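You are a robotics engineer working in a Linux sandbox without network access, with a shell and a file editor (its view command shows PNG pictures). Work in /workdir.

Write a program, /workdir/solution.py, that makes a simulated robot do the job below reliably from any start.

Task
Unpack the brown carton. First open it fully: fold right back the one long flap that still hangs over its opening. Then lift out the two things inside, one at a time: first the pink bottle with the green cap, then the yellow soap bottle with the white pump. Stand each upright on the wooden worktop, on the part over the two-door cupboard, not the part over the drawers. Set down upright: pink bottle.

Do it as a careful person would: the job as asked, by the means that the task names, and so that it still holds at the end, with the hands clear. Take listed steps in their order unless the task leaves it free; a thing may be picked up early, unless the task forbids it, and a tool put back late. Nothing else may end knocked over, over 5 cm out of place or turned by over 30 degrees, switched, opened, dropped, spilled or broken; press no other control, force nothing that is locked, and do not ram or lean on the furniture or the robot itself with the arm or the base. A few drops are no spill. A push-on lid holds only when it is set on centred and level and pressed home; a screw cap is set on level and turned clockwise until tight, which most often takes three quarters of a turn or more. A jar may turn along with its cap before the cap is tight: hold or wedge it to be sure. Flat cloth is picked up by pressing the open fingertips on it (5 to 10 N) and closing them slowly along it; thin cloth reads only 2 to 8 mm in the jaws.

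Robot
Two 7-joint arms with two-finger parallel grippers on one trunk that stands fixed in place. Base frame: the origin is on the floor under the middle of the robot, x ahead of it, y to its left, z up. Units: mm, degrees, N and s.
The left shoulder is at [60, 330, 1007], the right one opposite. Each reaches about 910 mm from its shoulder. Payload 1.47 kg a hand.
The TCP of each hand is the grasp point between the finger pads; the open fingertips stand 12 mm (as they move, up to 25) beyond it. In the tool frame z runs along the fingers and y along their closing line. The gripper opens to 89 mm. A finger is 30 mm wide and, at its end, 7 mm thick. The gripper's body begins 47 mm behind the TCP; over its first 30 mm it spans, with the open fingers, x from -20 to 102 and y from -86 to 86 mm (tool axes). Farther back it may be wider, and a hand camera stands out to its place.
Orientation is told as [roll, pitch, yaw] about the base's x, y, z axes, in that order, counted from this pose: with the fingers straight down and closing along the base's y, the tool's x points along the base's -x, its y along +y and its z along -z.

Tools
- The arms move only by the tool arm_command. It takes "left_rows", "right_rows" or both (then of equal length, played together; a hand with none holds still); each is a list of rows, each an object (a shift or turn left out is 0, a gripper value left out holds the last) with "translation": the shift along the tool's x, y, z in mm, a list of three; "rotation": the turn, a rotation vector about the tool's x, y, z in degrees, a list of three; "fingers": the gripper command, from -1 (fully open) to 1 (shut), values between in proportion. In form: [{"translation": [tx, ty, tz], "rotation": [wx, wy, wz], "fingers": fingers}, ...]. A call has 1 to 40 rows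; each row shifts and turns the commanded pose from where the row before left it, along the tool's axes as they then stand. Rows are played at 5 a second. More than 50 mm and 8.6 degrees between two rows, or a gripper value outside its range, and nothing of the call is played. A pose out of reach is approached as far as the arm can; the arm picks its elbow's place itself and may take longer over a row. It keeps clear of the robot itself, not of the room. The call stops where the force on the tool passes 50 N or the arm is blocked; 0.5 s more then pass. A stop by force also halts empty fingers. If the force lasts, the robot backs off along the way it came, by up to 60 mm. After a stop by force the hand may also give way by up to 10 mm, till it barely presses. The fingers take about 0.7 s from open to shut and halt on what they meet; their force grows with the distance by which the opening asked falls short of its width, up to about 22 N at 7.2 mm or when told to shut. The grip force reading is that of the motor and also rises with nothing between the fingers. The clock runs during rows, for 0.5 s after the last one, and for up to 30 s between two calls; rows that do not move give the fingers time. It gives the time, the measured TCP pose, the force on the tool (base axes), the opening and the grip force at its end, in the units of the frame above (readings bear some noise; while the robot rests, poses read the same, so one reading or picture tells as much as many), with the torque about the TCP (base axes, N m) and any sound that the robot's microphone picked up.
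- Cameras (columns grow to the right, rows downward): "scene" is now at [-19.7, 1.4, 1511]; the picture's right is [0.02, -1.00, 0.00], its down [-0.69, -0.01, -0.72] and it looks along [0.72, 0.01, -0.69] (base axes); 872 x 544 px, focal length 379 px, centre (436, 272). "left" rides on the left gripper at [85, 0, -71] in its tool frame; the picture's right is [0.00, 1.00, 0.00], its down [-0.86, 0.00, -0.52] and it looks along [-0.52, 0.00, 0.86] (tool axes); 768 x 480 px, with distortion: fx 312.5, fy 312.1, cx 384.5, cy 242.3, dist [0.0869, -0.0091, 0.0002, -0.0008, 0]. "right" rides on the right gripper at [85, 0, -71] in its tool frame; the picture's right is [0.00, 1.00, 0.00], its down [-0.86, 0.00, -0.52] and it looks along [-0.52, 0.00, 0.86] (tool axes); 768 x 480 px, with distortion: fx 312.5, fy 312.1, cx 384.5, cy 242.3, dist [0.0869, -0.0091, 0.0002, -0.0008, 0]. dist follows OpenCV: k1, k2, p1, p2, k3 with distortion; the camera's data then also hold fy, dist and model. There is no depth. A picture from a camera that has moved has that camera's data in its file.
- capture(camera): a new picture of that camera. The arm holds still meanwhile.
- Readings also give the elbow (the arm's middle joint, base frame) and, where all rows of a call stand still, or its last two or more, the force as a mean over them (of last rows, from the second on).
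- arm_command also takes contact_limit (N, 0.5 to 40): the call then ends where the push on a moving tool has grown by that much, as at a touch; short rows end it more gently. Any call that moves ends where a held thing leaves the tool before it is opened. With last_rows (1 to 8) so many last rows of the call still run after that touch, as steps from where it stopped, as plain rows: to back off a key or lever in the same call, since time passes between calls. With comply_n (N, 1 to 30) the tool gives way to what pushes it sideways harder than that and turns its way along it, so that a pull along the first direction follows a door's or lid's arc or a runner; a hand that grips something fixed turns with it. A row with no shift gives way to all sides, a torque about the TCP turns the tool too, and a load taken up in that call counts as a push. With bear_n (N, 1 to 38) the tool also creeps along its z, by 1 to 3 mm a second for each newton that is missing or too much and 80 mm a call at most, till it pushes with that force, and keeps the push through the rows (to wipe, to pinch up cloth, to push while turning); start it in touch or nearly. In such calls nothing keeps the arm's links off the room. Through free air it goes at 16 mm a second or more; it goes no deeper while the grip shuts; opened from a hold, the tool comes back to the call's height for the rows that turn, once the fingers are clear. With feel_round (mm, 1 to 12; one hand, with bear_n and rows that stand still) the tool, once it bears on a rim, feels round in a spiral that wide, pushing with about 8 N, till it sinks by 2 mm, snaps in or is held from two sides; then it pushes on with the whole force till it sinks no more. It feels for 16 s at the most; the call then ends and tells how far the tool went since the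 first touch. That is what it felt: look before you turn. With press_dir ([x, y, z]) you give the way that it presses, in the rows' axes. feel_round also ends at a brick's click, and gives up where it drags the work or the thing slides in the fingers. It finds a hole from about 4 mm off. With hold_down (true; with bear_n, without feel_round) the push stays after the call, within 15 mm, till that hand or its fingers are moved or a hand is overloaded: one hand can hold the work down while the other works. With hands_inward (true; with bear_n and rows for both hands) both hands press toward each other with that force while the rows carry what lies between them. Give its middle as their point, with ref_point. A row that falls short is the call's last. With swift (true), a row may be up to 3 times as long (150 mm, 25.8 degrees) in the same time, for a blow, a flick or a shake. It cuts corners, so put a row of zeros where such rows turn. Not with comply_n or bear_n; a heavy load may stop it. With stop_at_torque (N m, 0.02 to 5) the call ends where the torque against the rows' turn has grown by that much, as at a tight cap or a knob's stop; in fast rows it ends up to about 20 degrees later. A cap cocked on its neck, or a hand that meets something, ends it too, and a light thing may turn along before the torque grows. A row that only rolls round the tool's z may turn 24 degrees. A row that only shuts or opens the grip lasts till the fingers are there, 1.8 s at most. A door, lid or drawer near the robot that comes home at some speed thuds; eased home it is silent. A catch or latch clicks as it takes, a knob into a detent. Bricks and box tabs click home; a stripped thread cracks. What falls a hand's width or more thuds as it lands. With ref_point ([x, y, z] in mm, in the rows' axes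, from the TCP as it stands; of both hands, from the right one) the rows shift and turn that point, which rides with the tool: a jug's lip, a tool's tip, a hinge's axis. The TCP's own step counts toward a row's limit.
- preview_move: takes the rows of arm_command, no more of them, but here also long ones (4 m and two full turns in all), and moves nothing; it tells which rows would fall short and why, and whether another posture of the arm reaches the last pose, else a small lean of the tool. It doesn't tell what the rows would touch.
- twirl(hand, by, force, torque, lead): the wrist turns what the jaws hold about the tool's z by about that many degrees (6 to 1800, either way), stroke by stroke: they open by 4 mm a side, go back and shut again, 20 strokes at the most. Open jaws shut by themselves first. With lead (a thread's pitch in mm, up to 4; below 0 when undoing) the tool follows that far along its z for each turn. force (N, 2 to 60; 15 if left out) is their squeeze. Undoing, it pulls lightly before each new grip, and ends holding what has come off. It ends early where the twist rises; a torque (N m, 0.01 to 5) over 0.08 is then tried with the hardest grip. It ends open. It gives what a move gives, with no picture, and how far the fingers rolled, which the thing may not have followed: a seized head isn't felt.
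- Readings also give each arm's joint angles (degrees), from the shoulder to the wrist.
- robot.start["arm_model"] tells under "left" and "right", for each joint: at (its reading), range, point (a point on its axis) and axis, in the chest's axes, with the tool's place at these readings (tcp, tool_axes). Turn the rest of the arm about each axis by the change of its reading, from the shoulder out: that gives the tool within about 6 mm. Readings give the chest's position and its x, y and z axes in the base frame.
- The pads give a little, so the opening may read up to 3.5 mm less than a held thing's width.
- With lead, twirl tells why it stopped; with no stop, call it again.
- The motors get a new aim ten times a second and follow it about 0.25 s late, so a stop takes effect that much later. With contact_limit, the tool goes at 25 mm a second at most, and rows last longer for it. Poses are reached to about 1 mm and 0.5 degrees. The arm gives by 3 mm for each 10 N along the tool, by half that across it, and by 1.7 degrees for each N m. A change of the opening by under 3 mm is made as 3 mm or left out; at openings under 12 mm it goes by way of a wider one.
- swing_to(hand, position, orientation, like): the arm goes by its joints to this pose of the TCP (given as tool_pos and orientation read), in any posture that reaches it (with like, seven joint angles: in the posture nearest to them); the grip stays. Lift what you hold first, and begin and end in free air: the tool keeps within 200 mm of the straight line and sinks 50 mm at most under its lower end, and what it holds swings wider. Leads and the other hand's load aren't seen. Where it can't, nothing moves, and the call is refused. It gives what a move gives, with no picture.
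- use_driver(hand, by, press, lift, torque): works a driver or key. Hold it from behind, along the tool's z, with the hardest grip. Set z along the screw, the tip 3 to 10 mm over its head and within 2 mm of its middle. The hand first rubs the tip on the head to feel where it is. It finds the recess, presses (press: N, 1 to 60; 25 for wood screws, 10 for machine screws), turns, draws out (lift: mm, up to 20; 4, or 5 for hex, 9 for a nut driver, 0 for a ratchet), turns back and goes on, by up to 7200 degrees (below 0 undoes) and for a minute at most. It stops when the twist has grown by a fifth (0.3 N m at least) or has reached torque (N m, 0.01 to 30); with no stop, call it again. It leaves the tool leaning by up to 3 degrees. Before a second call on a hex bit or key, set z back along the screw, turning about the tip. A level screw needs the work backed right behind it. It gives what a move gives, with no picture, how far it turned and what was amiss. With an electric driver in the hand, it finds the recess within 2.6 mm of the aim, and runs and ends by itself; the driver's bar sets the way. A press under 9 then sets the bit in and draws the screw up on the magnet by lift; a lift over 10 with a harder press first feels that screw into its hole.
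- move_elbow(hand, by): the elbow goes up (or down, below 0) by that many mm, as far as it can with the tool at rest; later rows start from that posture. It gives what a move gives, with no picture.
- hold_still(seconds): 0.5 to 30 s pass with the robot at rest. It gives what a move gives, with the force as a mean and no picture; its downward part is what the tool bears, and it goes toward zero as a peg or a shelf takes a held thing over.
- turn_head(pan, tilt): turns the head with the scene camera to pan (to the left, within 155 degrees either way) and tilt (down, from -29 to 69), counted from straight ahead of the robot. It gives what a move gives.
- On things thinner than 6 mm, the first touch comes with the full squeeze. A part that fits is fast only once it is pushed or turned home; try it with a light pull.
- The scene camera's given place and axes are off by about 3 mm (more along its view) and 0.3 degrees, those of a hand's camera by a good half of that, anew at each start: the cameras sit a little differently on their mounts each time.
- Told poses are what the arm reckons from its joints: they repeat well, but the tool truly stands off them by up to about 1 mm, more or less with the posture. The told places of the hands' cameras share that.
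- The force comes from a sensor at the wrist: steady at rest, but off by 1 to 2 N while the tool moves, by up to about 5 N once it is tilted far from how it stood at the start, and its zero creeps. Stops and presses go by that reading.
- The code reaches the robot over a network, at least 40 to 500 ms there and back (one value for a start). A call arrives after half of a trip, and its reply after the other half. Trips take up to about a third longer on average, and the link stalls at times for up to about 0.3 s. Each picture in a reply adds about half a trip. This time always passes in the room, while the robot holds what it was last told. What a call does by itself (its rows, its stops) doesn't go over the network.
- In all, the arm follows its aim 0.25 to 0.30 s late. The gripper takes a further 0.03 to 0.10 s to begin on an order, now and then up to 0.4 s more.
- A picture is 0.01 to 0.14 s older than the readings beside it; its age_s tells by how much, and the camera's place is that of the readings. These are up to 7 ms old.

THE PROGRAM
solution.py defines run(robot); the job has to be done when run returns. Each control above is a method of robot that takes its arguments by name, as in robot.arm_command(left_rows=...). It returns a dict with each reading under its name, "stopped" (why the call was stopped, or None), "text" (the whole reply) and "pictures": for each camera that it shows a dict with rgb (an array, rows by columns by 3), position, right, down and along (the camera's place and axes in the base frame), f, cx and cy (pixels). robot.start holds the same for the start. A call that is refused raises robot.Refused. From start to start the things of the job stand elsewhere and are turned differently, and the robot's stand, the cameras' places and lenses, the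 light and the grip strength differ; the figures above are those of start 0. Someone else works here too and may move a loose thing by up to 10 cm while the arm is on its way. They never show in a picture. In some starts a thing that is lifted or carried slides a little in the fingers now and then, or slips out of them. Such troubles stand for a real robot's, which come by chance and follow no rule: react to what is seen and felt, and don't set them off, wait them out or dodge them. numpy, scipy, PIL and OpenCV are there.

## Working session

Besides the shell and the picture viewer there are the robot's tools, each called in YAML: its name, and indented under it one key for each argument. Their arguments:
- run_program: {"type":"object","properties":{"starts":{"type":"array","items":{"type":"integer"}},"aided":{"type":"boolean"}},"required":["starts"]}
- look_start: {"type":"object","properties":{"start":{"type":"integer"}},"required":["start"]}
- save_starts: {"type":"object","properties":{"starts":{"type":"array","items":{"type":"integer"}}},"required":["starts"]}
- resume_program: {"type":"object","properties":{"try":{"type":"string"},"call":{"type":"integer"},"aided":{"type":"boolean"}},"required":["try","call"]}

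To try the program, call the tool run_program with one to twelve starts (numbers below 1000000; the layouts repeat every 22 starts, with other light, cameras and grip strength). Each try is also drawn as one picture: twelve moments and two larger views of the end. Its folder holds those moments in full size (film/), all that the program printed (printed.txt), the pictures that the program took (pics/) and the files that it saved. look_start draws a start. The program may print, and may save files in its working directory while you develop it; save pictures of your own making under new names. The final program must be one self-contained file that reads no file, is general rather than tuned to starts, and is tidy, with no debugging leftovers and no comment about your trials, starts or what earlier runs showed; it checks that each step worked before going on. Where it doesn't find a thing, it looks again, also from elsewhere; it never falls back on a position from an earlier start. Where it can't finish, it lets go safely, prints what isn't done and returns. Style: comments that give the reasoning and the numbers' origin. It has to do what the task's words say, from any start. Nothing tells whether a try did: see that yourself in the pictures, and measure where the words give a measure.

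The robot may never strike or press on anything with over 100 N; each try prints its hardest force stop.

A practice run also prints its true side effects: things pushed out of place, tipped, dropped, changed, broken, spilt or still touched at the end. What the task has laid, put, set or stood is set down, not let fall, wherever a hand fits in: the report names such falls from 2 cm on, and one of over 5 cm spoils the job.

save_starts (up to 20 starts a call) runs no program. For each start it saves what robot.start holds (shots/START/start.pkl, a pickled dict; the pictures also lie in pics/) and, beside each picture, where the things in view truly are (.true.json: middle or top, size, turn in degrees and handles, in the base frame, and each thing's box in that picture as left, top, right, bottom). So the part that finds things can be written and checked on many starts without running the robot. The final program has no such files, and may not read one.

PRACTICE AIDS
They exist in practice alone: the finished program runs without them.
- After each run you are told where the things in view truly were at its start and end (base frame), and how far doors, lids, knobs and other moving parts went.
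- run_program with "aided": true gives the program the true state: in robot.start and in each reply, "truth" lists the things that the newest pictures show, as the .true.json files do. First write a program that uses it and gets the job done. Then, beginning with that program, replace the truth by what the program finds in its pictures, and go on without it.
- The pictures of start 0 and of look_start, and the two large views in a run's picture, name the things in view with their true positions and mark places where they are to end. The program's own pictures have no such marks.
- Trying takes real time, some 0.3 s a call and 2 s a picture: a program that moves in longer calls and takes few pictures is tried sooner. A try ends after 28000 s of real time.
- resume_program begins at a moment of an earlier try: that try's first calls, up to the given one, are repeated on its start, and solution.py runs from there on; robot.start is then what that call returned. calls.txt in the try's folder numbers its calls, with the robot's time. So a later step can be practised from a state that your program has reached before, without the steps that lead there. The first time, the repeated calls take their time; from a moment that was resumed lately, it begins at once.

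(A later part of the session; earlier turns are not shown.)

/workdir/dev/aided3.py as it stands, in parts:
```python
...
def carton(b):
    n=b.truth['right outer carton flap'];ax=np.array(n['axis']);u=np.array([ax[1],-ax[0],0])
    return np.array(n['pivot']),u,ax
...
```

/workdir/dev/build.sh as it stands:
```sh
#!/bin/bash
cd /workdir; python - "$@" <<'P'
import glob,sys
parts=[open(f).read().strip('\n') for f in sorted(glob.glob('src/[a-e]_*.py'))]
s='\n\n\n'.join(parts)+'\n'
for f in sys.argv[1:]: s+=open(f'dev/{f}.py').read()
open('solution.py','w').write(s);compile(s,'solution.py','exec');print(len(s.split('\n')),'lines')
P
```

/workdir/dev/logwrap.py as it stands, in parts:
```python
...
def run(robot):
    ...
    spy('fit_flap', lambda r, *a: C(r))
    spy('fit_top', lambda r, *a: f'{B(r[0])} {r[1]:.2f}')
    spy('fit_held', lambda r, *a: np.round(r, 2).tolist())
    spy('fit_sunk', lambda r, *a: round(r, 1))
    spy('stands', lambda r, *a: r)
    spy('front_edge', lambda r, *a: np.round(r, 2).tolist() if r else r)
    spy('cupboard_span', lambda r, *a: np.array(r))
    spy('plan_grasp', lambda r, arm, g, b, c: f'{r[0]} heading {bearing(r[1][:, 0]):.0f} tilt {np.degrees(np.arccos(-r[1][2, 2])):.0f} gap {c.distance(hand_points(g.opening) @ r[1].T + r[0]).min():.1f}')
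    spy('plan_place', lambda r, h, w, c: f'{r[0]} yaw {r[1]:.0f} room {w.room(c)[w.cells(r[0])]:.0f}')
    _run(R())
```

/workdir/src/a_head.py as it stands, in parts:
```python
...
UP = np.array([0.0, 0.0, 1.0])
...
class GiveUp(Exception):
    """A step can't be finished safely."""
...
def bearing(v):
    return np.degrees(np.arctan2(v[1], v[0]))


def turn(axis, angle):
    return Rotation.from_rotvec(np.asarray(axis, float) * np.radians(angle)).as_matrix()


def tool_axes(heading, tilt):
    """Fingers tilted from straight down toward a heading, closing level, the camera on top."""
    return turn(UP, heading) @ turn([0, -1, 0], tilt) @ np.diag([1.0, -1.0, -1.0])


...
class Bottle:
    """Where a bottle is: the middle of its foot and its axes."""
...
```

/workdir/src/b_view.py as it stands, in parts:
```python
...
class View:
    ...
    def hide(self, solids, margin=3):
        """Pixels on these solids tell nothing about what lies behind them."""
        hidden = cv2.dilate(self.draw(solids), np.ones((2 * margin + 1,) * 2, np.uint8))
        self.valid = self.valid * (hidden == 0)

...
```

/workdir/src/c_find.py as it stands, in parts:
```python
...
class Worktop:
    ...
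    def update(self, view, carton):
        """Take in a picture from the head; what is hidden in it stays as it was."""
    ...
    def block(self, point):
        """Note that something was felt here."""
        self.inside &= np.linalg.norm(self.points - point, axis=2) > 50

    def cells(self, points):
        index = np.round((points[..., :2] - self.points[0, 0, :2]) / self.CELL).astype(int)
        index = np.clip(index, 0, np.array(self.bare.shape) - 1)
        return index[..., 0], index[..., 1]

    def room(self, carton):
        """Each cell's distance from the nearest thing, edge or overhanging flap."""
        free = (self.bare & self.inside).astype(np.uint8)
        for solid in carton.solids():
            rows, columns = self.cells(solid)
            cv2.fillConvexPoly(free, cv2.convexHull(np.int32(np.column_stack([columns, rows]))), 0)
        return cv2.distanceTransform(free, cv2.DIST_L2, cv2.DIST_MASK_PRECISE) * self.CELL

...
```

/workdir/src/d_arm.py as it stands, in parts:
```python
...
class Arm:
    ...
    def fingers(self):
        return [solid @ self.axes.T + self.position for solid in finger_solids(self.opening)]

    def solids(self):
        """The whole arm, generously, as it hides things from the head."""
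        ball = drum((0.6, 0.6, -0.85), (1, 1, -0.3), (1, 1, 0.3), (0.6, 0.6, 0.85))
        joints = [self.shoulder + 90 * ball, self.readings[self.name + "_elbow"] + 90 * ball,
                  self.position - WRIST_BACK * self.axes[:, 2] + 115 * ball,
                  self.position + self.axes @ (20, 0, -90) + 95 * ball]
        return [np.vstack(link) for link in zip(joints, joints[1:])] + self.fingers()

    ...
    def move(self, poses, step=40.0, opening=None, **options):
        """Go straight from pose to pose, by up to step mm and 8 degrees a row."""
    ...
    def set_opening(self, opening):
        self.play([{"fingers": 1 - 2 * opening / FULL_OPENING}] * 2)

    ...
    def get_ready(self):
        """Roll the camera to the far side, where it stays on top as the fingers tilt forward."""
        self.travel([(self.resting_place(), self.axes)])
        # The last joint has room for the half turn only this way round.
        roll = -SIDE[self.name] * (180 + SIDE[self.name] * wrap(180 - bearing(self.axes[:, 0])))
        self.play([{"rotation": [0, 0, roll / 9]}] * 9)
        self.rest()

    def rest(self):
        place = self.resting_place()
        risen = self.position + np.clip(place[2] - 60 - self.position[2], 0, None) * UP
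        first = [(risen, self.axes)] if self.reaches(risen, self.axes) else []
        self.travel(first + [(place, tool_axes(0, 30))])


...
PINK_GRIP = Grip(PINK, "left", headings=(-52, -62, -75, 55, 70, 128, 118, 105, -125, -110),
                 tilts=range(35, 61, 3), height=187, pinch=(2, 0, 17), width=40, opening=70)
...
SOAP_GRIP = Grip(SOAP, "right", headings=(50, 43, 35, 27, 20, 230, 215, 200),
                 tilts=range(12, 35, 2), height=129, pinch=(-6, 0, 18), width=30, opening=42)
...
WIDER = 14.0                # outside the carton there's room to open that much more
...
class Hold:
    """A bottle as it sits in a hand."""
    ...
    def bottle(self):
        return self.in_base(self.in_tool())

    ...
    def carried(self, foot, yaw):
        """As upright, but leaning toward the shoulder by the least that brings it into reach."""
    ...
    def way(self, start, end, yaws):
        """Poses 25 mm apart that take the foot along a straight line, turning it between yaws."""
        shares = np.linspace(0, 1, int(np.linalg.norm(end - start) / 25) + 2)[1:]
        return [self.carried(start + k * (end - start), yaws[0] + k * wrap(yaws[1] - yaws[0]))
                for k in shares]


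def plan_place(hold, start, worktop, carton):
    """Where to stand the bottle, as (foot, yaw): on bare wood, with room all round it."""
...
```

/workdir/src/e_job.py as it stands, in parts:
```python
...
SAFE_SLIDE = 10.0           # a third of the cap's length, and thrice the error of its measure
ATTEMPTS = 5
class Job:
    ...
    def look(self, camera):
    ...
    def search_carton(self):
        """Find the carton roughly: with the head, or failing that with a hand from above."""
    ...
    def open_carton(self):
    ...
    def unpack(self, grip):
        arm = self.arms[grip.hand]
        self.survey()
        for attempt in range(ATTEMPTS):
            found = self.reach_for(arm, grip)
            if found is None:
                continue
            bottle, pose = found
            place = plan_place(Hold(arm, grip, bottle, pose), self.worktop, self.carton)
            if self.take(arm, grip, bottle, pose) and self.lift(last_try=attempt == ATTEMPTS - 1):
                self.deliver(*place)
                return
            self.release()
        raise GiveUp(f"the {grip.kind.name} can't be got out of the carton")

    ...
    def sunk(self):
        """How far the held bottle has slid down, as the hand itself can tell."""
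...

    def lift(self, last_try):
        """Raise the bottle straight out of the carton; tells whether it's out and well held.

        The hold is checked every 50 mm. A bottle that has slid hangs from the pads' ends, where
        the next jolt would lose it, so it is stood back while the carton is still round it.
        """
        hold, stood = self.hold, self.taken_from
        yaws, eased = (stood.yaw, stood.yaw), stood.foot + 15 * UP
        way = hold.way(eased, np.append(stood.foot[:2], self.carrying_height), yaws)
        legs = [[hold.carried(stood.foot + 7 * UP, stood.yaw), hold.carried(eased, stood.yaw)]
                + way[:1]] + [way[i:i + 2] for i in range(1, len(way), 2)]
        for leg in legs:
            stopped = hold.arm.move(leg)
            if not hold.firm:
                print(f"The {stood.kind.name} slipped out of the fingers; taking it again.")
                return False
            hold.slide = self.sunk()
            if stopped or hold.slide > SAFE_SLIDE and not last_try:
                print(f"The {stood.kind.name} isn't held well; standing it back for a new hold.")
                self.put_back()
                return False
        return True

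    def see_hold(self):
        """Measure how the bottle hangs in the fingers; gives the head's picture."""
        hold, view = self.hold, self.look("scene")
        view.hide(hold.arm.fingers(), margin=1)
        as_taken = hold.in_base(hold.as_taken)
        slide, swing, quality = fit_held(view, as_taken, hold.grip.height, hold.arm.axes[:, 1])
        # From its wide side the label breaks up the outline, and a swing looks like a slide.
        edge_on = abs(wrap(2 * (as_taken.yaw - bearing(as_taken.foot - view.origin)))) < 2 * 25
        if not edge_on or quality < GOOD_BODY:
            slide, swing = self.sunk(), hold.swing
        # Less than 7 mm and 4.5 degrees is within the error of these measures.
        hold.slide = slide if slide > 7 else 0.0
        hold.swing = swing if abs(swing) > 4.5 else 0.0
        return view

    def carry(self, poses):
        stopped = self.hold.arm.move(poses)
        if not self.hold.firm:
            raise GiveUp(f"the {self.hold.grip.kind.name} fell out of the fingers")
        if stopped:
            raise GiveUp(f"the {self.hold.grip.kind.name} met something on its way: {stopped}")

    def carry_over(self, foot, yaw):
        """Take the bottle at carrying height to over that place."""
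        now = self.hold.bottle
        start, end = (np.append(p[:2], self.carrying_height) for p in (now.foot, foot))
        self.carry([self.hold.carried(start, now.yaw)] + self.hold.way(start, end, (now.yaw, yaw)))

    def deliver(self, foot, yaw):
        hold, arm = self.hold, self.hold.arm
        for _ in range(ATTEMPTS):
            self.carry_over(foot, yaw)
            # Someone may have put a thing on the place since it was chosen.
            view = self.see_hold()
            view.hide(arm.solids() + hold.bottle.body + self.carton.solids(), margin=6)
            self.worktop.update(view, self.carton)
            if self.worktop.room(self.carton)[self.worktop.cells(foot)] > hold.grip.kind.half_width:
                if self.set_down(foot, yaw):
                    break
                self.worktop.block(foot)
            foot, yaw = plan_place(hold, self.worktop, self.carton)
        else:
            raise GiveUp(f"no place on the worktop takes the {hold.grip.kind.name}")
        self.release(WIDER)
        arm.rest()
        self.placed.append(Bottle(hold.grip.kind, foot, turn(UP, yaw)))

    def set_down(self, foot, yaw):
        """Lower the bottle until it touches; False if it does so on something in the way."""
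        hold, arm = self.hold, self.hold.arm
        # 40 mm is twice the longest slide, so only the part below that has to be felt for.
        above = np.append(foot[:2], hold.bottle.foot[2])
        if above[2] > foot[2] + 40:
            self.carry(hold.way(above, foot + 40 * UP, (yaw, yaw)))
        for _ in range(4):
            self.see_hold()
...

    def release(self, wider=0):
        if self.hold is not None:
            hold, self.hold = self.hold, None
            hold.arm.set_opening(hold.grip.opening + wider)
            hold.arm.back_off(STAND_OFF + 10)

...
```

```bash
cd /workdir && python - <<'P'
def sub(f,a,b):
    s=open(f).read();assert s.count(a)==1,(f,a,s.count(a));open(f,'w').write(s.replace(a,b))
sub('src/d_arm.py','''        """Poses 25 mm apart that take the foot along a straight line, turning it between yaws."""
        shares = np.linspace(0, 1, int(np.linalg.norm(end - start) / 25) + 2)[1:]''','''        """Poses 35 mm apart that take the foot along a straight line, turning it between yaws."""
        shares = np.linspace(0, 1, int(np.linalg.norm(end - start) / 35) + 2)[1:]''')
s=open('src/e_job.py').read()
s=s.replace("place = plan_place(Hold(arm, grip, bottle, pose), self.worktop, self.carton)","place = plan_place(Hold(arm, grip, bottle, pose), bottle.foot, self.worktop, self.carton)")
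a=s.index('    def lift(self, last_try):');b=s.index('    def see_hold(self):')
s=s[:a]+'''    def lift(self, last_try):
        """Raise the bottle straight out of the carton; tells whether it's out and well held.

        The hold is checked once it bears the weight, and again before the bottle leaves the
        carton. One that has slid hangs from the pads' ends, where the next jolt would lose it.
        """
        hold, stood = self.hold, self.taken_from
        way = hold.way(stood.foot + 50 * UP, np.append(stood.foot[:2], self.carrying_height),
                       (stood.yaw, stood.yaw))
        for leg in ([hold.carried(stood.foot + h * UP, stood.yaw) for h in (7, 15, 30, 50)], way):
            stopped = hold.arm.move(leg, step=50)
            if not hold.firm:
                print(f"The {stood.kind.name} slipped out of the fingers; taking it again.")
                return False
            hold.slide = self.sunk()
            if stopped or hold.slide > SAFE_SLIDE and not last_try:
                print(f"The {stood.kind.name} isn't held well; standing it back for a new hold.")
                self.put_back()
                return False
        return True

'''+s[b:]
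a=s.index('    def carry(self, poses):');b=s.index('    def release(self')
s=s[:a]+'''    def carry(self, poses):
        stopped = self.hold.arm.move(poses, step=50)
        if not self.hold.firm:
            raise GiveUp(f"the {self.hold.grip.kind.name} fell out of the fingers")
        if stopped:
            raise GiveUp(f"the {self.hold.grip.kind.name} met something on its way: {stopped}")

    def carry_to(self, foot, yaw):
        """Take the bottle across at carrying height and down to 40 mm over that place.

        It can't slide as far as that and stay in the fingers, so only the rest is felt for.
        """
        hold, now = self.hold, self.hold.bottle
        low = foot + 40 * UP
        if np.linalg.norm((now.foot - foot)[:2]) > 25:
            start, end = (np.append(p[:2], self.carrying_height) for p in (now.foot, foot))
            # Each corner is given twice, so that the arm doesn't cut it.
            self.carry(hold.way(now.foot, start, (now.yaw, now.yaw))
                       + hold.way(start, end, (now.yaw, yaw)) + [hold.carried(end, yaw)]
                       + hold.way(end, low, (yaw, yaw)))
        elif now.foot[2] > low[2]:
            self.carry(hold.way(np.append(foot[:2], now.foot[2]), low, (yaw, yaw)))

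    def deliver(self, foot, yaw):
        hold, arm = self.hold, self.hold.arm
        # Someone may have put a thing on the place since it was chosen.
        view = self.look("scene")
        view.hide(arm.solids() + hold.bottle.body + self.carton.solids(), margin=6)
        self.worktop.update(view, self.carton)
        for _ in range(ATTEMPTS):
            if self.worktop.room(self.carton)[self.worktop.cells(foot)] > hold.grip.kind.half_width:
                if self.set_down(foot, yaw):
                    break
                self.worktop.block(foot)
            foot, yaw = plan_place(hold, hold.bottle.foot, self.worktop, self.carton)
        else:
            raise GiveUp(f"no place on the worktop takes the {hold.grip.kind.name}")
        self.release(WIDER)
        arm.rest()
        self.placed.append(Bottle(hold.grip.kind, foot, turn(UP, yaw)))

    def set_down(self, foot, yaw):
        """Stand the bottle there by feel; False if it comes down on something in the way."""
        hold, arm = self.hold, self.hold.arm
        self.carry_to(foot, yaw)
        for _ in range(4):
            self.see_hold()
            gap = hold.bottle.foot[2] - foot[2]
            if hold.bottle.tilt > 3 and gap > 15:
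                self.carry([hold.carried(foot + gap * UP, yaw)])
            # The arm stops 0.25 s late, so the last millimetres go at 6 mm a second.
            heights = [*np.arange(gap - 3, 10, -3.0), *np.arange(min(gap, 10), min(gap, 0) - 12, -1.2)]
            touched = arm.move([hold.carried(foot + h * UP, yaw) for h in heights], contact_limit=2.5)
            left = hold.bottle.foot[2] - foot[2]
            if not hold.firm or touched and left < 10:
                return True
        return False

    def put_back(self):
        """Stand the bottle where it was taken from, and let go."""
        self.set_down(self.taken_from.foot, self.taken_from.yaw)
        self.release()

'''+s[b:]
s=s.replace('''        """Measure how the bottle hangs in the fingers; gives the head's picture."""''','''        """Measure how the bottle hangs in the fingers."""''').replace('''        hold.swing = swing if abs(swing) > 4.5 else 0.0
        return view
''','''        hold.swing = swing if abs(swing) > 4.5 else 0.0
''')
open('src/e_job.py','w').write(s)
sub('dev/logwrap.py',"lambda r, h, w, c: f'{r[0]} yaw","lambda r, h, s, w, c: f'{r[0]} yaw")
P
cat > dev/dropdata.py <<'P'

# ---- dev: drop each bottle on purpose on its way, and save pictures with the truth ----
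import pickle, os
def run(robot):
    np.set_printoptions(precision=0, suppress=True, linewidth=250)
    rng = np.random.default_rng(int.from_bytes(os.urandom(4), 'little'))
    job = Job(robot); n = [0]
    def shot(cam, tag):
        r = robot.capture(camera=cam); pic = dict(r['pictures'][cam]); pic['png'] = cv2.imencode('.png', np.asarray(pic.pop('rgb')))[1]
        t = r['truth']; t = t['things'] if isinstance(t, dict) else t; t = {x['name']: x for x in t}
        pickle.dump(dict(pic=pic, truth=t, read={k: v for k, v in job.readings.items() if k not in ('pictures', 'truth')}), open(f'{n[0]:02d}_{tag}_{cam}.pkl', 'wb')); n[0] += 1
        return t
    def carry(poses):
        k = int(rng.integers(3, len(poses) - 1)); arm = job.hold.arm
        arm.move(poses[:k], step=50); print('drop at', job.hold.bottle.foot, k, len(poses)); arm.set_opening(80); job.hold = None
        raise GiveUp('dropped')
    job.carry = carry
    shot('scene', 'first')
    for arm in job.arms.values(): arm.get_ready()
    job.search_carton(); job.open_carton(); shot('scene', 'opened')
    for grip, name, top in ((PINK_GRIP, 'conditioner bottle', 'conditioner bottle flip lid'), (SOAP_GRIP, 'hand soap bottle', 'soap pump')):
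        arm = job.arms[grip.hand]
        try: job.unpack(grip)
        except GiveUp as e: print(e)
        arm.rest(); t = shot('scene', 'fallen')
        if name in t:
            c = np.array(t[name]['centre']); print(name, c, 'tilt', t[name]['tilt'], 'yaw', t[name]['yaw'], t.get(top, {}).get('centre'))
            if c[2] > 850:
                ax = tool_axes(bearing(c - arm.shoulder), 45); p = np.array([c[0], c[1], 1160]) - 70 * ax[:, 2] * (1, 1, 0)
                arm.move([(p, ax)], opening=80); shot(arm.name, 'above'); arm.rest()
        else: print(name, 'not seen')
P
dev/build.sh dropdata
```

```text
1275 lines
```

run_program:
  starts: [110,111,112,113,114,115,116,117,118,119]
  aided: true

```text
start 110: the program ran to its end; ended at 87 s after 56 calls; force stops 0; side effects: hand soap tipped; conditioner tipped; hand soap on the floor; hand soap was dropped, not set down; conditioner was dropped, not set down; conditioner bottle was let fall 10 cm into its place; picture: runs/016_start110/film.png
truly, at the start (base frame, mm): right outer carton flap middle [664.0, -100.0, 1076.0], turned to 35.0 degrees (shut 0.0, open 170.0); conditioner bottle middle [618.0, -50.0, 972.0], turned 0.0 degrees; hand soap bottle middle [618.0, -150.0, 945.0], turned 0.0 degrees; left outer carton flap middle [504.0, -100.0, 1060.0], turned to 170.0 degrees (shut 0.0, open 170.0); front inner carton flap middle [618.0, -251.0, 1056.0], turned to 170.0 degrees (shut 0.0, open 170.0); soap pump middle [612.0, -154.0, 1033.0], slid to -0.0 (shut 0.0, open 13.0); conditioner bottle flip lid middle [618.0, -50.0, 1075.0], turned to -0.0 degrees (shut 0.0, open 150.0); rear inner carton flap middle [618.0, 51.0, 1056.0], turned to 170.0 degrees (shut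 0.0, open 170.0); printed carton middle [618.0, -100.0, 961.0], turned 0.0 degrees
truly, at the end (base frame, mm): right outer carton flap middle [733.0, -101.0, 1060.0], turned to 170.0 degrees (shut 0.0, open 170.0); conditioner bottle middle [714.0, -85.0, 1081.0], turned 36.0 degrees; hand soap bottle middle [-107.0, -623.0, 28.0], turned 94.0 degrees; front inner carton flap middle [619.0, -251.0, 1056.0], turned to 170.0 degrees (shut 0.0, open 170.0); left outer carton flap middle [506.0, -100.0, 1060.0], turned to 170.0 degrees (shut 0.0, open 170.0)
truly, parts that move: right outer carton flap turns from 0 (shut) to 170 (open) degrees: 35 at the start, 35 to 170 on the way, 170 at the end; left outer carton flap turns from 0 (shut) to 170 (open) degrees: 170 at the start, 170 to 170 on the way, 170 at the end; front inner carton flap turns from 0 (shut) to 170 (open) degrees: 170 at the start, 170 to 170 on the way, 170 at the end; soap pump slides from 0 (shut) to 13 (open) mm: -0 at the start, -0 to -0 on the way, -0 at the end; conditioner bottle flip lid turns from 0 (shut) to 150 (open) degrees: -0 at the start, -0 to 0.1 on the way, -0 at the end; rear inner carton flap turns from 0 (shut) to 170 (open) degrees: 170 at the start, 170 to 170 on the way, 170 at the end; spray bottle trigger turns from 0 (shut) to 20 (open) degrees: -0 at the start, -0 to -0 on the way, -0 at the end
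drop at [ 687.   63. 1100.] 5 15
dropped
conditioner bottle [ 716.  -84. 1081.] tilt 84 yaw 36.0 None
drop at [ 603. -309. 1094.] 6 15
dropped
hand soap bottle [-107. -623.   28.] tilt 95 yaw 94.0 None

start 111: the program ran to its end; ended at 94 s after 56 calls; force stops 0; side effects: hand soap tipped; conditioner tipped; hand soap on the floor; hand soap was dropped, not set down; conditioner was dropped, not set down; conditioner bottle was let fall 27 cm into its place; picture: runs/016_start111/film.png
truly, at the start (base frame, mm): right outer carton flap middle [733.0, -50.0, 1076.0], turned to 35.0 degrees (shut 0.0, open 170.0); conditioner bottle middle [687.0, 0.0, 972.0], turned 0.0 degrees; hand soap bottle middle [687.0, -100.0, 945.0], turned 0.0 degrees; left outer carton flap middle [573.0, -50.0, 1060.0], turned to 170.0 degrees (shut 0.0, open 170.0); rear inner carton flap middle [687.0, 101.0, 1056.0], turned to 170.0 degrees (shut 0.0, open 170.0); front inner carton flap middle [687.0, -201.0, 1056.0], turned to 170.0 degrees (shut 0.0, open 170.0); soap pump middle [681.0, -104.0, 1033.0], slid to -0.0 (shut 0.0, open 13.0); conditioner bottle flip lid middle [687.0, 0.0, 1075.0], turned to -0.0 degrees (shut 0.0, open 150.0)
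truly, at the end (base frame, mm): right outer carton flap middle [801.0, -50.0, 1060.0], turned to 170.0 degrees (shut 0.0, open 170.0); conditioner bottle middle [802.0, 103.0, 893.0], turned 40.0 degrees; supply cupboard worktop top [798.0, 50.0, 870.0], turned -90.0 degrees; hand soap bottle middle [511.0, -100.0, 28.0], turned 144.0 degrees
truly, parts that move: right outer carton flap turns from 0 (shut) to 170 (open) degrees: 35 at the start, 35 to 170 on the way, 170 at the end; left outer carton flap turns from 0 (shut) to 170 (open) degrees: 170 at the start, 170 to 170 on the way, 170 at the end; rear inner carton flap turns from 0 (shut) to 170 (open) degrees: 170 at the start, 170 to 170 on the way, 170 at the end; front inner carton flap turns from 0 (shut) to 170 (open) degrees: 170 at the start, 170 to 170 on the way, 170 at the end; soap pump slides from 0 (shut) to 13 (open) mm: -0 at the start, -0 to -0 on the way, -0 at the end; conditioner bottle flip lid turns from 0 (shut) to 150 (open) degrees: -0 at the start, -0 to 0.1 on the way, 0 at the end; spray bottle trigger turns from 0 (shut) to 20 (open) degrees: -0 at the start, -0 to -0 on the way, -0 at the end; ink pad lid turns from 0 (shut) to 180 (open) degrees: 180 at the start, 180 to 180 on the way, 180 at the end
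drop at [ 736.  203. 1099.] 7 14
dropped
conditioner bottle [802. 103. 893.] tilt 89 yaw 40.0 None
drop at [ 609. -302. 1062.] 10 15
dropped
hand soap bottle [ 511. -100.   28.] tilt 95 yaw 144.0 None

start 112: the program ran to its end; ended at 101 s after 59 calls; force stops 0; side effects: hand soap tipped; conditioner tipped; conditioner was dropped, not set down; hand soap was dropped, not set down; conditioner bottle was let fall 24 cm into its place; hand soap bottle was let fall 22 cm into its place; picture: runs/016_start112/film.png
truly, at the start (base frame, mm): right outer carton flap middle [713.0, -100.0, 1076.0], turned to 35.0 degrees (shut 0.0, open 170.0); conditioner bottle middle [667.0, -50.0, 972.0], turned 0.0 degrees; hand soap bottle middle [667.0, -150.0, 945.0], turned 0.0 degrees; left outer carton flap middle [553.0, -100.0, 1060.0], turned to 170.0 degrees (shut 0.0, open 170.0); front inner carton flap middle [667.0, -251.0, 1056.0], turned to 170.0 degrees (shut 0.0, open 170.0); soap pump middle [661.0, -154.0, 1033.0], slid to -0.0 (shut 0.0, open 13.0); conditioner bottle flip lid middle [667.0, -50.0, 1075.0], turned to -0.0 degrees (shut 0.0, open 150.0); rear inner carton flap middle [667.0, 51.0, 1056.0], turned to 170.0 degrees (shut 0.0, open 170.0)
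truly, at the end (base frame, mm): right outer carton flap middle [804.0, -94.0, 1060.0], turned to 170.0 degrees (shut 0.0, open 170.0); conditioner bottle middle [657.0, -95.0, 897.0], turned 180.0 degrees; hand soap bottle middle [727.0, -82.0, 913.0], turned -21.0 degrees; left outer carton flap middle [576.0, -96.0, 1060.0], turned to 170.0 degrees (shut 0.0, open 170.0); front inner carton flap middle [691.0, -246.0, 1056.0], turned to 170.0 degrees (shut 0.0, open 170.0)
truly, parts that move: right outer carton flap turns from 0 (shut) to 170 (open) degrees: 35 at the start, 35 to 170 on the way, 170 at the end; left outer carton flap turns from 0 (shut) to 170 (open) degrees: 170 at the start, 170 to 170 on the way, 170 at the end; front inner carton flap turns from 0 (shut) to 170 (open) degrees: 170 at the start, 170 to 170 on the way, 170 at the end; soap pump slides from 0 (shut) to 13 (open) mm: -0 at the start, -0 to -0 on the way, -0 at the end; conditioner bottle flip lid turns from 0 (shut) to 150 (open) degrees: -0 at the start, -0 to 0.1 on the way, 0 at the end; rear inner carton flap turns from 0 (shut) to 170 (open) degrees: 170 at the start, 170 to 170 on the way, 170 at the end; spray bottle trigger turns from 0 (shut) to 20 (open) degrees: -0 at the start, -0 to -0 on the way, -0 at the end
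drop at [ 709.   67. 1100.] 5 15
dropped
conditioner bottle [ 696. -111.  911.] tilt 90 yaw -175.0 None
drop at [ 612. -224. 1099.] 3 15
dropped
hand soap bottle [727. -82. 913.] tilt 97 yaw -21.0 None

start 113: the program ran to its end; ended at 159 s after 83 calls; force stops 0; side effects: conditioner tipped; conditioner was dropped, not set down; conditioner bottle was let fall 25 cm into its place; picture: runs/016_start113/film.png
truly, at the start (base frame, mm): right outer carton flap middle [747.0, -50.0, 1076.0], turned to 35.0 degrees (shut 0.0, open 170.0); conditioner bottle middle [701.0, 0.0, 972.0], turned 0.0 degrees; hand soap bottle middle [701.0, -100.0, 945.0], turned 0.0 degrees; left outer carton flap middle [587.0, -50.0, 1060.0], turned to 170.0 degrees (shut 0.0, open 170.0); rear inner carton flap middle [701.0, 101.0, 1056.0], turned to 170.0 degrees (shut 0.0, open 170.0); front inner carton flap middle [701.0, -201.0, 1056.0], turned to 170.0 degrees (shut 0.0, open 170.0); conditioner bottle flip lid middle [701.0, 0.0, 1075.0], turned to -0.0 degrees (shut 0.0, open 150.0); soap pump middle [695.0, -104.0, 1033.0], slid to -0.0 (shut 0.0, open 13.0)
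truly, at the end (base frame, mm): right outer carton flap middle [817.0, -50.0, 1061.0], turned to 169.5 degrees (shut 0.0, open 170.0); conditioner bottle middle [709.0, -41.0, 897.0], turned -153.0 degrees; hand soap bottle middle [683.0, -128.0, 945.0], turned -16.0 degrees
truly, parts that move: right outer carton flap turns from 0 (shut) to 170 (open) degrees: 35 at the start, 35 to 170 on the way, 169.5 at the end; left outer carton flap turns from 0 (shut) to 170 (open) degrees: 170 at the start, 169.9 to 170 on the way, 170 at the end; rear inner carton flap turns from 0 (shut) to 170 (open) degrees: 170 at the start, 169.5 to 170 on the way, 169.6 at the end; front inner carton flap turns from 0 (shut) to 170 (open) degrees: 170 at the start, 169.9 to 170 on the way, 170 at the end; conditioner bottle flip lid turns from 0 (shut) to 150 (open) degrees: -0 at the start, -0 to 0.1 on the way, 0 at the end; soap pump slides from 0 (shut) to 13 (open) mm: -0 at the start, -0 to -0 on the way, -0 at the end; spray bottle trigger turns from 0 (shut) to 20 (open) degrees: -0 at the start, -0 to -0 on the way, -0 at the end
drop at [ 749.  110. 1104.] 5 15
dropped
conditioner bottle [709. -40. 897.] tilt 90 yaw -153.0 None
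the soap bottle can't be got out of the carton
hand soap bottle [ 683. -128.  945.] tilt 0 yaw -16.0 None

start 114: the program ran to its end; ended at 147 s after 83 calls; force stops 0; side effects: conditioner tipped; conditioner was dropped, not set down; conditioner bottle was let fall 25 cm into its place; picture: runs/016_start114/film.png
truly, at the start (base frame, mm): right outer carton flap middle [706.0, -50.0, 1076.0], turned to 35.0 degrees (shut 0.0, open 170.0); conditioner bottle middle [660.0, 0.0, 972.0], turned 0.0 degrees; hand soap bottle middle [660.0, -100.0, 945.0], turned 0.0 degrees; left outer carton flap middle [546.0, -50.0, 1060.0], turned to 170.0 degrees (shut 0.0, open 170.0); rear inner carton flap middle [660.0, 101.0, 1056.0], turned to 170.0 degrees (shut 0.0, open 170.0); front inner carton flap middle [660.0, -201.0, 1056.0], turned to 170.0 degrees (shut 0.0, open 170.0); conditioner bottle flip lid middle [660.0, 0.0, 1075.0], turned to -0.0 degrees (shut 0.0, open 150.0); soap pump middle [654.0, -104.0, 1033.0], slid to -0.0 (shut 0.0, open 13.0)
truly, at the end (base frame, mm): right outer carton flap middle [782.0, -77.0, 1060.0], turned to 169.9 degrees (shut 0.0, open 170.0); conditioner bottle middle [685.0, -65.0, 897.0], turned -165.0 degrees; hand soap bottle middle [634.0, -142.0, 945.0], turned -21.0 degrees; front inner carton flap middle [656.0, -218.0, 1056.0], turned to 170.0 degrees (shut 0.0, open 170.0); soap pump middle [627.0, -144.0, 1033.0], slid to -0.0 (shut 0.0, open 13.0)
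truly, parts that move: right outer carton flap turns from 0 (shut) to 170 (open) degrees: 35 at the start, 35 to 170 on the way, 169.9 at the end; left outer carton flap turns from 0 (shut) to 170 (open) degrees: 170 at the start, 170 to 170 on the way, 170 at the end; rear inner carton flap turns from 0 (shut) to 170 (open) degrees: 170 at the start, 170 to 170 on the way, 170 at the end; front inner carton flap turns from 0 (shut) to 170 (open) degrees: 170 at the start, 169.8 to 170 on the way, 170 at the end; conditioner bottle flip lid turns from 0 (shut) to 150 (open) degrees: -0 at the start, -0 to -0 on the way, 0 at the end; soap pump slides from 0 (shut) to 13 (open) mm: -0 at the start, -0 to -0 on the way, -0 at the end; spray bottle trigger turns from 0 (shut) to 20 (open) degrees: -0 at the start, -0 to -0 on the way, -0 at the end
drop at [ 695.   85. 1101.] 4 15
dropped
conditioner bottle [685. -64. 897.] tilt 90 yaw -165.0 None
the soap bottle can't be got out of the carton
hand soap bottle [ 634. -142.  945.] tilt 0 yaw -21.0 [627.0, -144.0, 1033.0]

start 115: the program ran to its end; ended at 91 s after 56 calls; force stops 0; side effects: hand soap tipped; conditioner tipped; hand soap on the floor; conditioner was dropped, not set down; hand soap was dropped, not set down; conditioner bottle was let fall 25 cm into its place; picture: runs/016_start115/film.png
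truly, at the start (base frame, mm): right outer carton flap middle [664.0, -50.0, 1076.0], turned to 35.0 degrees (shut 0.0, open 170.0); conditioner bottle middle [618.0, 0.0, 972.0], turned 0.0 degrees; hand soap bottle middle [618.0, -100.0, 945.0], turned 0.0 degrees; left outer carton flap middle [504.0, -50.0, 1060.0], turned to 170.0 degrees (shut 0.0, open 170.0); front inner carton flap middle [618.0, -201.0, 1056.0], turned to 170.0 degrees (shut 0.0, open 170.0); soap pump middle [612.0, -104.0, 1033.0], slid to -0.0 (shut 0.0, open 13.0); conditioner bottle flip lid middle [618.0, 0.0, 1075.0], turned to -0.0 degrees (shut 0.0, open 150.0); rear inner carton flap middle [618.0, 101.0, 1056.0], turned to 170.0 degrees (shut 0.0, open 170.0); printed carton middle [618.0, -50.0, 961.0], turned 0.0 degrees
truly, at the end (base frame, mm): right outer carton flap middle [736.0, -43.0, 1060.0], turned to 170.0 degrees (shut 0.0, open 170.0); conditioner bottle middle [815.0, 125.0, 893.0], turned 62.0 degrees; supply cupboard worktop top [798.0, 50.0, 870.0], turned -90.0 degrees; hand soap bottle middle [318.0, 42.0, 27.0], turned -26.0 degrees; front inner carton flap middle [621.0, -193.0, 1056.0], turned to 170.0 degrees (shut 0.0, open 170.0); left outer carton flap middle [509.0, -40.0, 1060.0], turned to 170.0 degrees (shut 0.0, open 170.0)
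truly, parts that move: right outer carton flap turns from 0 (shut) to 170 (open) degrees: 35 at the start, 35 to 170 on the way, 170 at the end; left outer carton flap turns from 0 (shut) to 170 (open) degrees: 170 at the start, 170 to 170 on the way, 170 at the end; front inner carton flap turns from 0 (shut) to 170 (open) degrees: 170 at the start, 170 to 170 on the way, 170 at the end; soap pump slides from 0 (shut) to 13 (open) mm: -0 at the start, -0 to -0 on the way, -0 at the end; conditioner bottle flip lid turns from 0 (shut) to 150 (open) degrees: -0 at the start, -0 to 0.1 on the way, 0 at the end; rear inner carton flap turns from 0 (shut) to 170 (open) degrees: 170 at the start, 170 to 170 on the way, 170 at the end; spray bottle trigger turns from 0 (shut) to 20 (open) degrees: -0 at the start, -0 to -0 on the way, -0 at the end; ink pad lid turns from 0 (shut) to 180 (open) degrees: 180 at the start, 180 to 180 on the way, 180 at the end
drop at [ 727.  197. 1097.] 8 16
dropped
conditioner bottle [815. 125. 893.] tilt 89 yaw 62.0 None
drop at [ 590. -326.  974.] 13 15
dropped
hand soap bottle [318.  42.  27.] tilt 95 yaw -26.0 None

start 116: the program ran to its end; ended at 107 s after 59 calls; force stops 0; side effects: hand soap tipped; conditioner tipped; liner carton was pushed out of place; conditioner was dropped, not set down; hand soap was dropped, not set down; conditioner bottle was let fall 11 cm into its place; picture: runs/016_start116/film.png
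truly, at the start (base frame, mm): right outer carton flap middle [649.0, -50.0, 1076.0], turned to 35.0 degrees (shut 0.0, open 170.0); conditioner bottle middle [603.0, 0.0, 972.0], turned 0.0 degrees; hand soap bottle middle [603.0, -100.0, 945.0], turned 0.0 degrees; left outer carton flap middle [489.0, -50.0, 1060.0], turned to 170.0 degrees (shut 0.0, open 170.0); front inner carton flap middle [603.0, -201.0, 1056.0], turned to 170.0 degrees (shut 0.0, open 170.0); soap pump middle [597.0, -104.0, 1033.0], slid to -0.0 (shut 0.0, open 13.0); conditioner bottle flip lid middle [603.0, 0.0, 1075.0], turned to -0.0 degrees (shut 0.0, open 150.0); rear inner carton flap middle [603.0, 101.0, 1056.0], turned to 170.0 degrees (shut 0.0, open 170.0); printed carton middle [603.0, -50.0, 961.0], turned 0.0 degrees
truly, at the end (base frame, mm): right outer carton flap middle [725.0, 2.0, 1060.0], turned to 170.0 degrees (shut 0.0, open 170.0); conditioner bottle middle [637.0, 4.0, 897.0], turned -168.0 degrees; hand soap bottle middle [652.0, -206.0, 897.0], turned -51.0 degrees; rear inner carton flap middle [616.0, 157.0, 1056.0], turned to 170.0 degrees (shut 0.0, open 170.0); front inner carton flap middle [606.0, -145.0, 1056.0], turned to 170.0 degrees (shut 0.0, open 170.0)
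truly, parts that move: right outer carton flap turns from 0 (shut) to 170 (open) degrees: 35 at the start, 35 to 170 on the way, 170 at the end; left outer carton flap turns from 0 (shut) to 170 (open) degrees: 170 at the start, 170 to 170 on the way, 170 at the end; front inner carton flap turns from 0 (shut) to 170 (open) degrees: 170 at the start, 169.8 to 170 on the way, 170 at the end; soap pump slides from 0 (shut) to 13 (open) mm: -0 at the start, -0 to -0 on the way, -0 at the end; conditioner bottle flip lid turns from 0 (shut) to 150 (open) degrees: -0 at the start, -0 to 0.1 on the way, -0 at the end; rear inner carton flap turns from 0 (shut) to 170 (open) degrees: 170 at the start, 170 to 170 on the way, 170 at the end; spray bottle trigger turns from 0 (shut) to 20 (open) degrees: -0 at the start, -0 to -0 on the way, -0 at the end
drop at [ 671.  118. 1095.] 5 16
dropped
conditioner bottle [637. -45. 897.] tilt 90 yaw -166.0 None
drop at [ 581. -330. 1095.] 7 14
dropped
hand soap bottle [ 652. -206.  897.] tilt 95 yaw -51.0 None

start 117: the program ran to its end; ended at 136 s after 86 calls; force stops 0; side effects: conditioner tipped; conditioner was dropped, not set down; hand soap was dropped, not set down; conditioner bottle was let fall 24 cm into its place; hand soap bottle was let fall 19 cm into its place; picture: runs/016_start117/film.png
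truly, at the start (base frame, mm): right outer carton flap middle [732.0, 0.0, 1076.0], turned to 35.0 degrees (shut 0.0, open 170.0); conditioner bottle middle [686.0, 50.0, 972.0], turned 0.0 degrees; hand soap bottle middle [686.0, -50.0, 945.0], turned 0.0 degrees; left outer carton flap middle [572.0, 0.0, 1060.0], turned to 170.0 degrees (shut 0.0, open 170.0); front inner carton flap middle [686.0, -151.0, 1056.0], turned to 170.0 degrees (shut 0.0, open 170.0); soap pump middle [680.0, -54.0, 1033.0], slid to -0.0 (shut 0.0, open 13.0); conditioner bottle flip lid middle [686.0, 50.0, 1075.0], turned to -0.0 degrees (shut 0.0, open 150.0); rear inner carton flap middle [686.0, 151.0, 1056.0], turned to 170.0 degrees (shut 0.0, open 170.0)
truly, at the end (base frame, mm): right outer carton flap middle [790.0, -27.0, 1060.0], turned to 170.0 degrees (shut 0.0, open 170.0); conditioner bottle middle [700.0, -15.0, 897.0], turned -173.0 degrees; hand soap bottle middle [645.0, -95.0, 945.0], turned -25.0 degrees
truly, parts that move: right outer carton flap turns from 0 (shut) to 170 (open) degrees: 35 at the start, 35 to 170 on the way, 170 at the end; left outer carton flap turns from 0 (shut) to 170 (open) degrees: 170 at the start, 169.8 to 170 on the way, 169.9 at the end; front inner carton flap turns from 0 (shut) to 170 (open) degrees: 170 at the start, 170 to 170 on the way, 170 at the end; soap pump slides from 0 (shut) to 13 (open) mm: -0 at the start, -0 to -0 on the way, -0 at the end; conditioner bottle flip lid turns from 0 (shut) to 150 (open) degrees: -0 at the start, -0 to -0 on the way, 0 at the end; rear inner carton flap turns from 0 (shut) to 170 (open) degrees: 170 at the start, 170 to 170 on the way, 170 at the end; spray bottle trigger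 turns from 0 (shut) to 20 (open) degrees: -0 at the start, -0 to -0 on the way, -0 at the end
drop at [ 717.  149. 1100.] 4 14
dropped
conditioner bottle [729.  -9. 909.] tilt 90 yaw -171.0 None
The soap bottle slipped out of the fingers; taking it again.
the soap bottle can't be got out of the carton
hand soap bottle [645. -95. 945.] tilt 0 yaw -25.0 None

start 118: the program ran to its end; ended at 94 s after 59 calls; force stops 0; side effects: conditioner tipped; hand soap was dropped, not set down; conditioner was dropped, not set down; conditioner bottle was let fall 27 cm into its place; hand soap bottle was let fall 13 cm into its place; picture: runs/016_start118/film.png
truly, at the start (base frame, mm): right outer carton flap middle [776.0, 21.0, 1076.0], turned to 35.0 degrees (shut 0.0, open 170.0); conditioner bottle middle [730.0, 71.0, 972.0], turned 0.0 degrees; hand soap bottle middle [730.0, -29.0, 945.0], turned 0.0 degrees; left outer carton flap middle [616.0, 21.0, 1060.0], turned to 170.0 degrees (shut 0.0, open 170.0)
truly, at the end (base frame, mm): right outer carton flap middle [844.0, 19.0, 1060.0], turned to 170.0 degrees (shut 0.0, open 170.0); conditioner bottle middle [807.0, 198.0, 893.0], turned 50.0 degrees; supply cupboard worktop top [798.0, 50.0, 870.0], turned -90.0 degrees; hand soap bottle middle [684.0, -231.0, 940.0], turned -22.0 degrees; soap pump middle [678.0, -233.0, 1028.0], slid to -0.0 (shut 0.0, open 13.0)
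truly, parts that move: right outer carton flap turns from 0 (shut) to 170 (open) degrees: 35 at the start, 35 to 170 on the way, 170 at the end; left outer carton flap turns from 0 (shut) to 170 (open) degrees: 170 at the start, 170 to 170 on the way, 170 at the end; conditioner bottle flip lid turns from 0 (shut) to 150 (open) degrees: -0 at the start, -0 to -0 on the way, 0 at the end; soap pump slides from 0 (shut) to 13 (open) mm: -0 at the start, -0 to -0 on the way, -0 at the end; front inner carton flap turns from 0 (shut) to 170 (open) degrees: 170 at the start, 170 to 170 on the way, 170 at the end; rear inner carton flap turns from 0 (shut) to 170 (open) degrees: 170 at the start, 170 to 170 on the way, 170 at the end; spray bottle trigger turns from 0 (shut) to 20 (open) degrees: -0 at the start, -0 to -0 on the way, -0 at the end; ink pad lid turns from 0 (shut) to 180 (open) degrees: 180 at the start, 180 to 180 on the way, 180 at the end
drop at [ 738.  270. 1096.] 7 14
dropped
conditioner bottle [807. 198. 893.] tilt 89 yaw 50.0 None
drop at [ 691. -231.  999.] 11 14
dropped
hand soap bottle [ 684. -231.  940.] tilt 0 yaw -22.0 [678.0, -233.0, 1028.0]

start 119: the program ran to its end; ended at 119 s after 66 calls; force stops 0; side effects: hand soap tipped; conditioner tipped; hand soap on the floor; conditioner was dropped, not set down; hand soap was dropped, not set down; something was spilt; picture: runs/016_start119/film.png
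truly, at the start (base frame, mm): right outer carton flap middle [776.0, 29.0, 1076.0], turned to 35.0 degrees (shut 0.0, open 170.0); conditioner bottle middle [730.0, 79.0, 972.0], turned 0.0 degrees; hand soap bottle middle [730.0, -21.0, 945.0], turned 0.0 degrees; left outer carton flap middle [616.0, 29.0, 1060.0], turned to 170.0 degrees (shut 0.0, open 170.0); rear inner carton flap middle [730.0, 180.0, 1056.0], turned to 170.0 degrees (shut 0.0, open 170.0); conditioner bottle flip lid middle [730.0, 79.0, 1075.0], turned to -0.0 degrees (shut 0.0, open 150.0)
truly, at the end (base frame, mm): right outer carton flap middle [845.0, 13.0, 1060.0], turned to 170.0 degrees (shut 0.0, open 170.0); conditioner bottle middle [757.0, 28.0, 898.0], turned 1.0 degrees; hand soap bottle middle [446.0, -255.0, 27.0], turned 73.0 degrees
truly, parts that move: right outer carton flap turns from 0 (shut) to 170 (open) degrees: 35 at the start, 35 to 170 on the way, 170 at the end; left outer carton flap turns from 0 (shut) to 170 (open) degrees: 170 at the start, 169.9 to 170 on the way, 170 at the end; rear inner carton flap turns from 0 (shut) to 170 (open) degrees: 170 at the start, 170 to 170 on the way, 170 at the end; conditioner bottle flip lid turns from 0 (shut) to 150 (open) degrees: -0 at the start, -0 to -0 on the way, 0 at the end; soap pump slides from 0 (shut) to 13 (open) mm: -0 at the start, -0 to -0 on the way, -0 at the end; front inner carton flap turns from 0 (shut) to 170 (open) degrees: 170 at the start, 169.9 to 170 on the way, 170 at the end; spray bottle trigger turns from 0 (shut) to 20 (open) degrees: -0 at the start, -0 to -0 on the way, -0 at the end
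The pink bottle slipped out of the fingers; taking it again.
drop at [ 745.  208. 1099.] 5 14
dropped
conditioner bottle [775.  18. 908.] tilt 90 yaw 1.0 None
drop at [ 687. -173. 1100.] 5 14
dropped
hand soap bottle [ 446. -255.   27.] tilt 95 yaw 73.0 None
```

```bash
cd /workdir
dev/build.sh logwrap
```

```text
1286 lines
```

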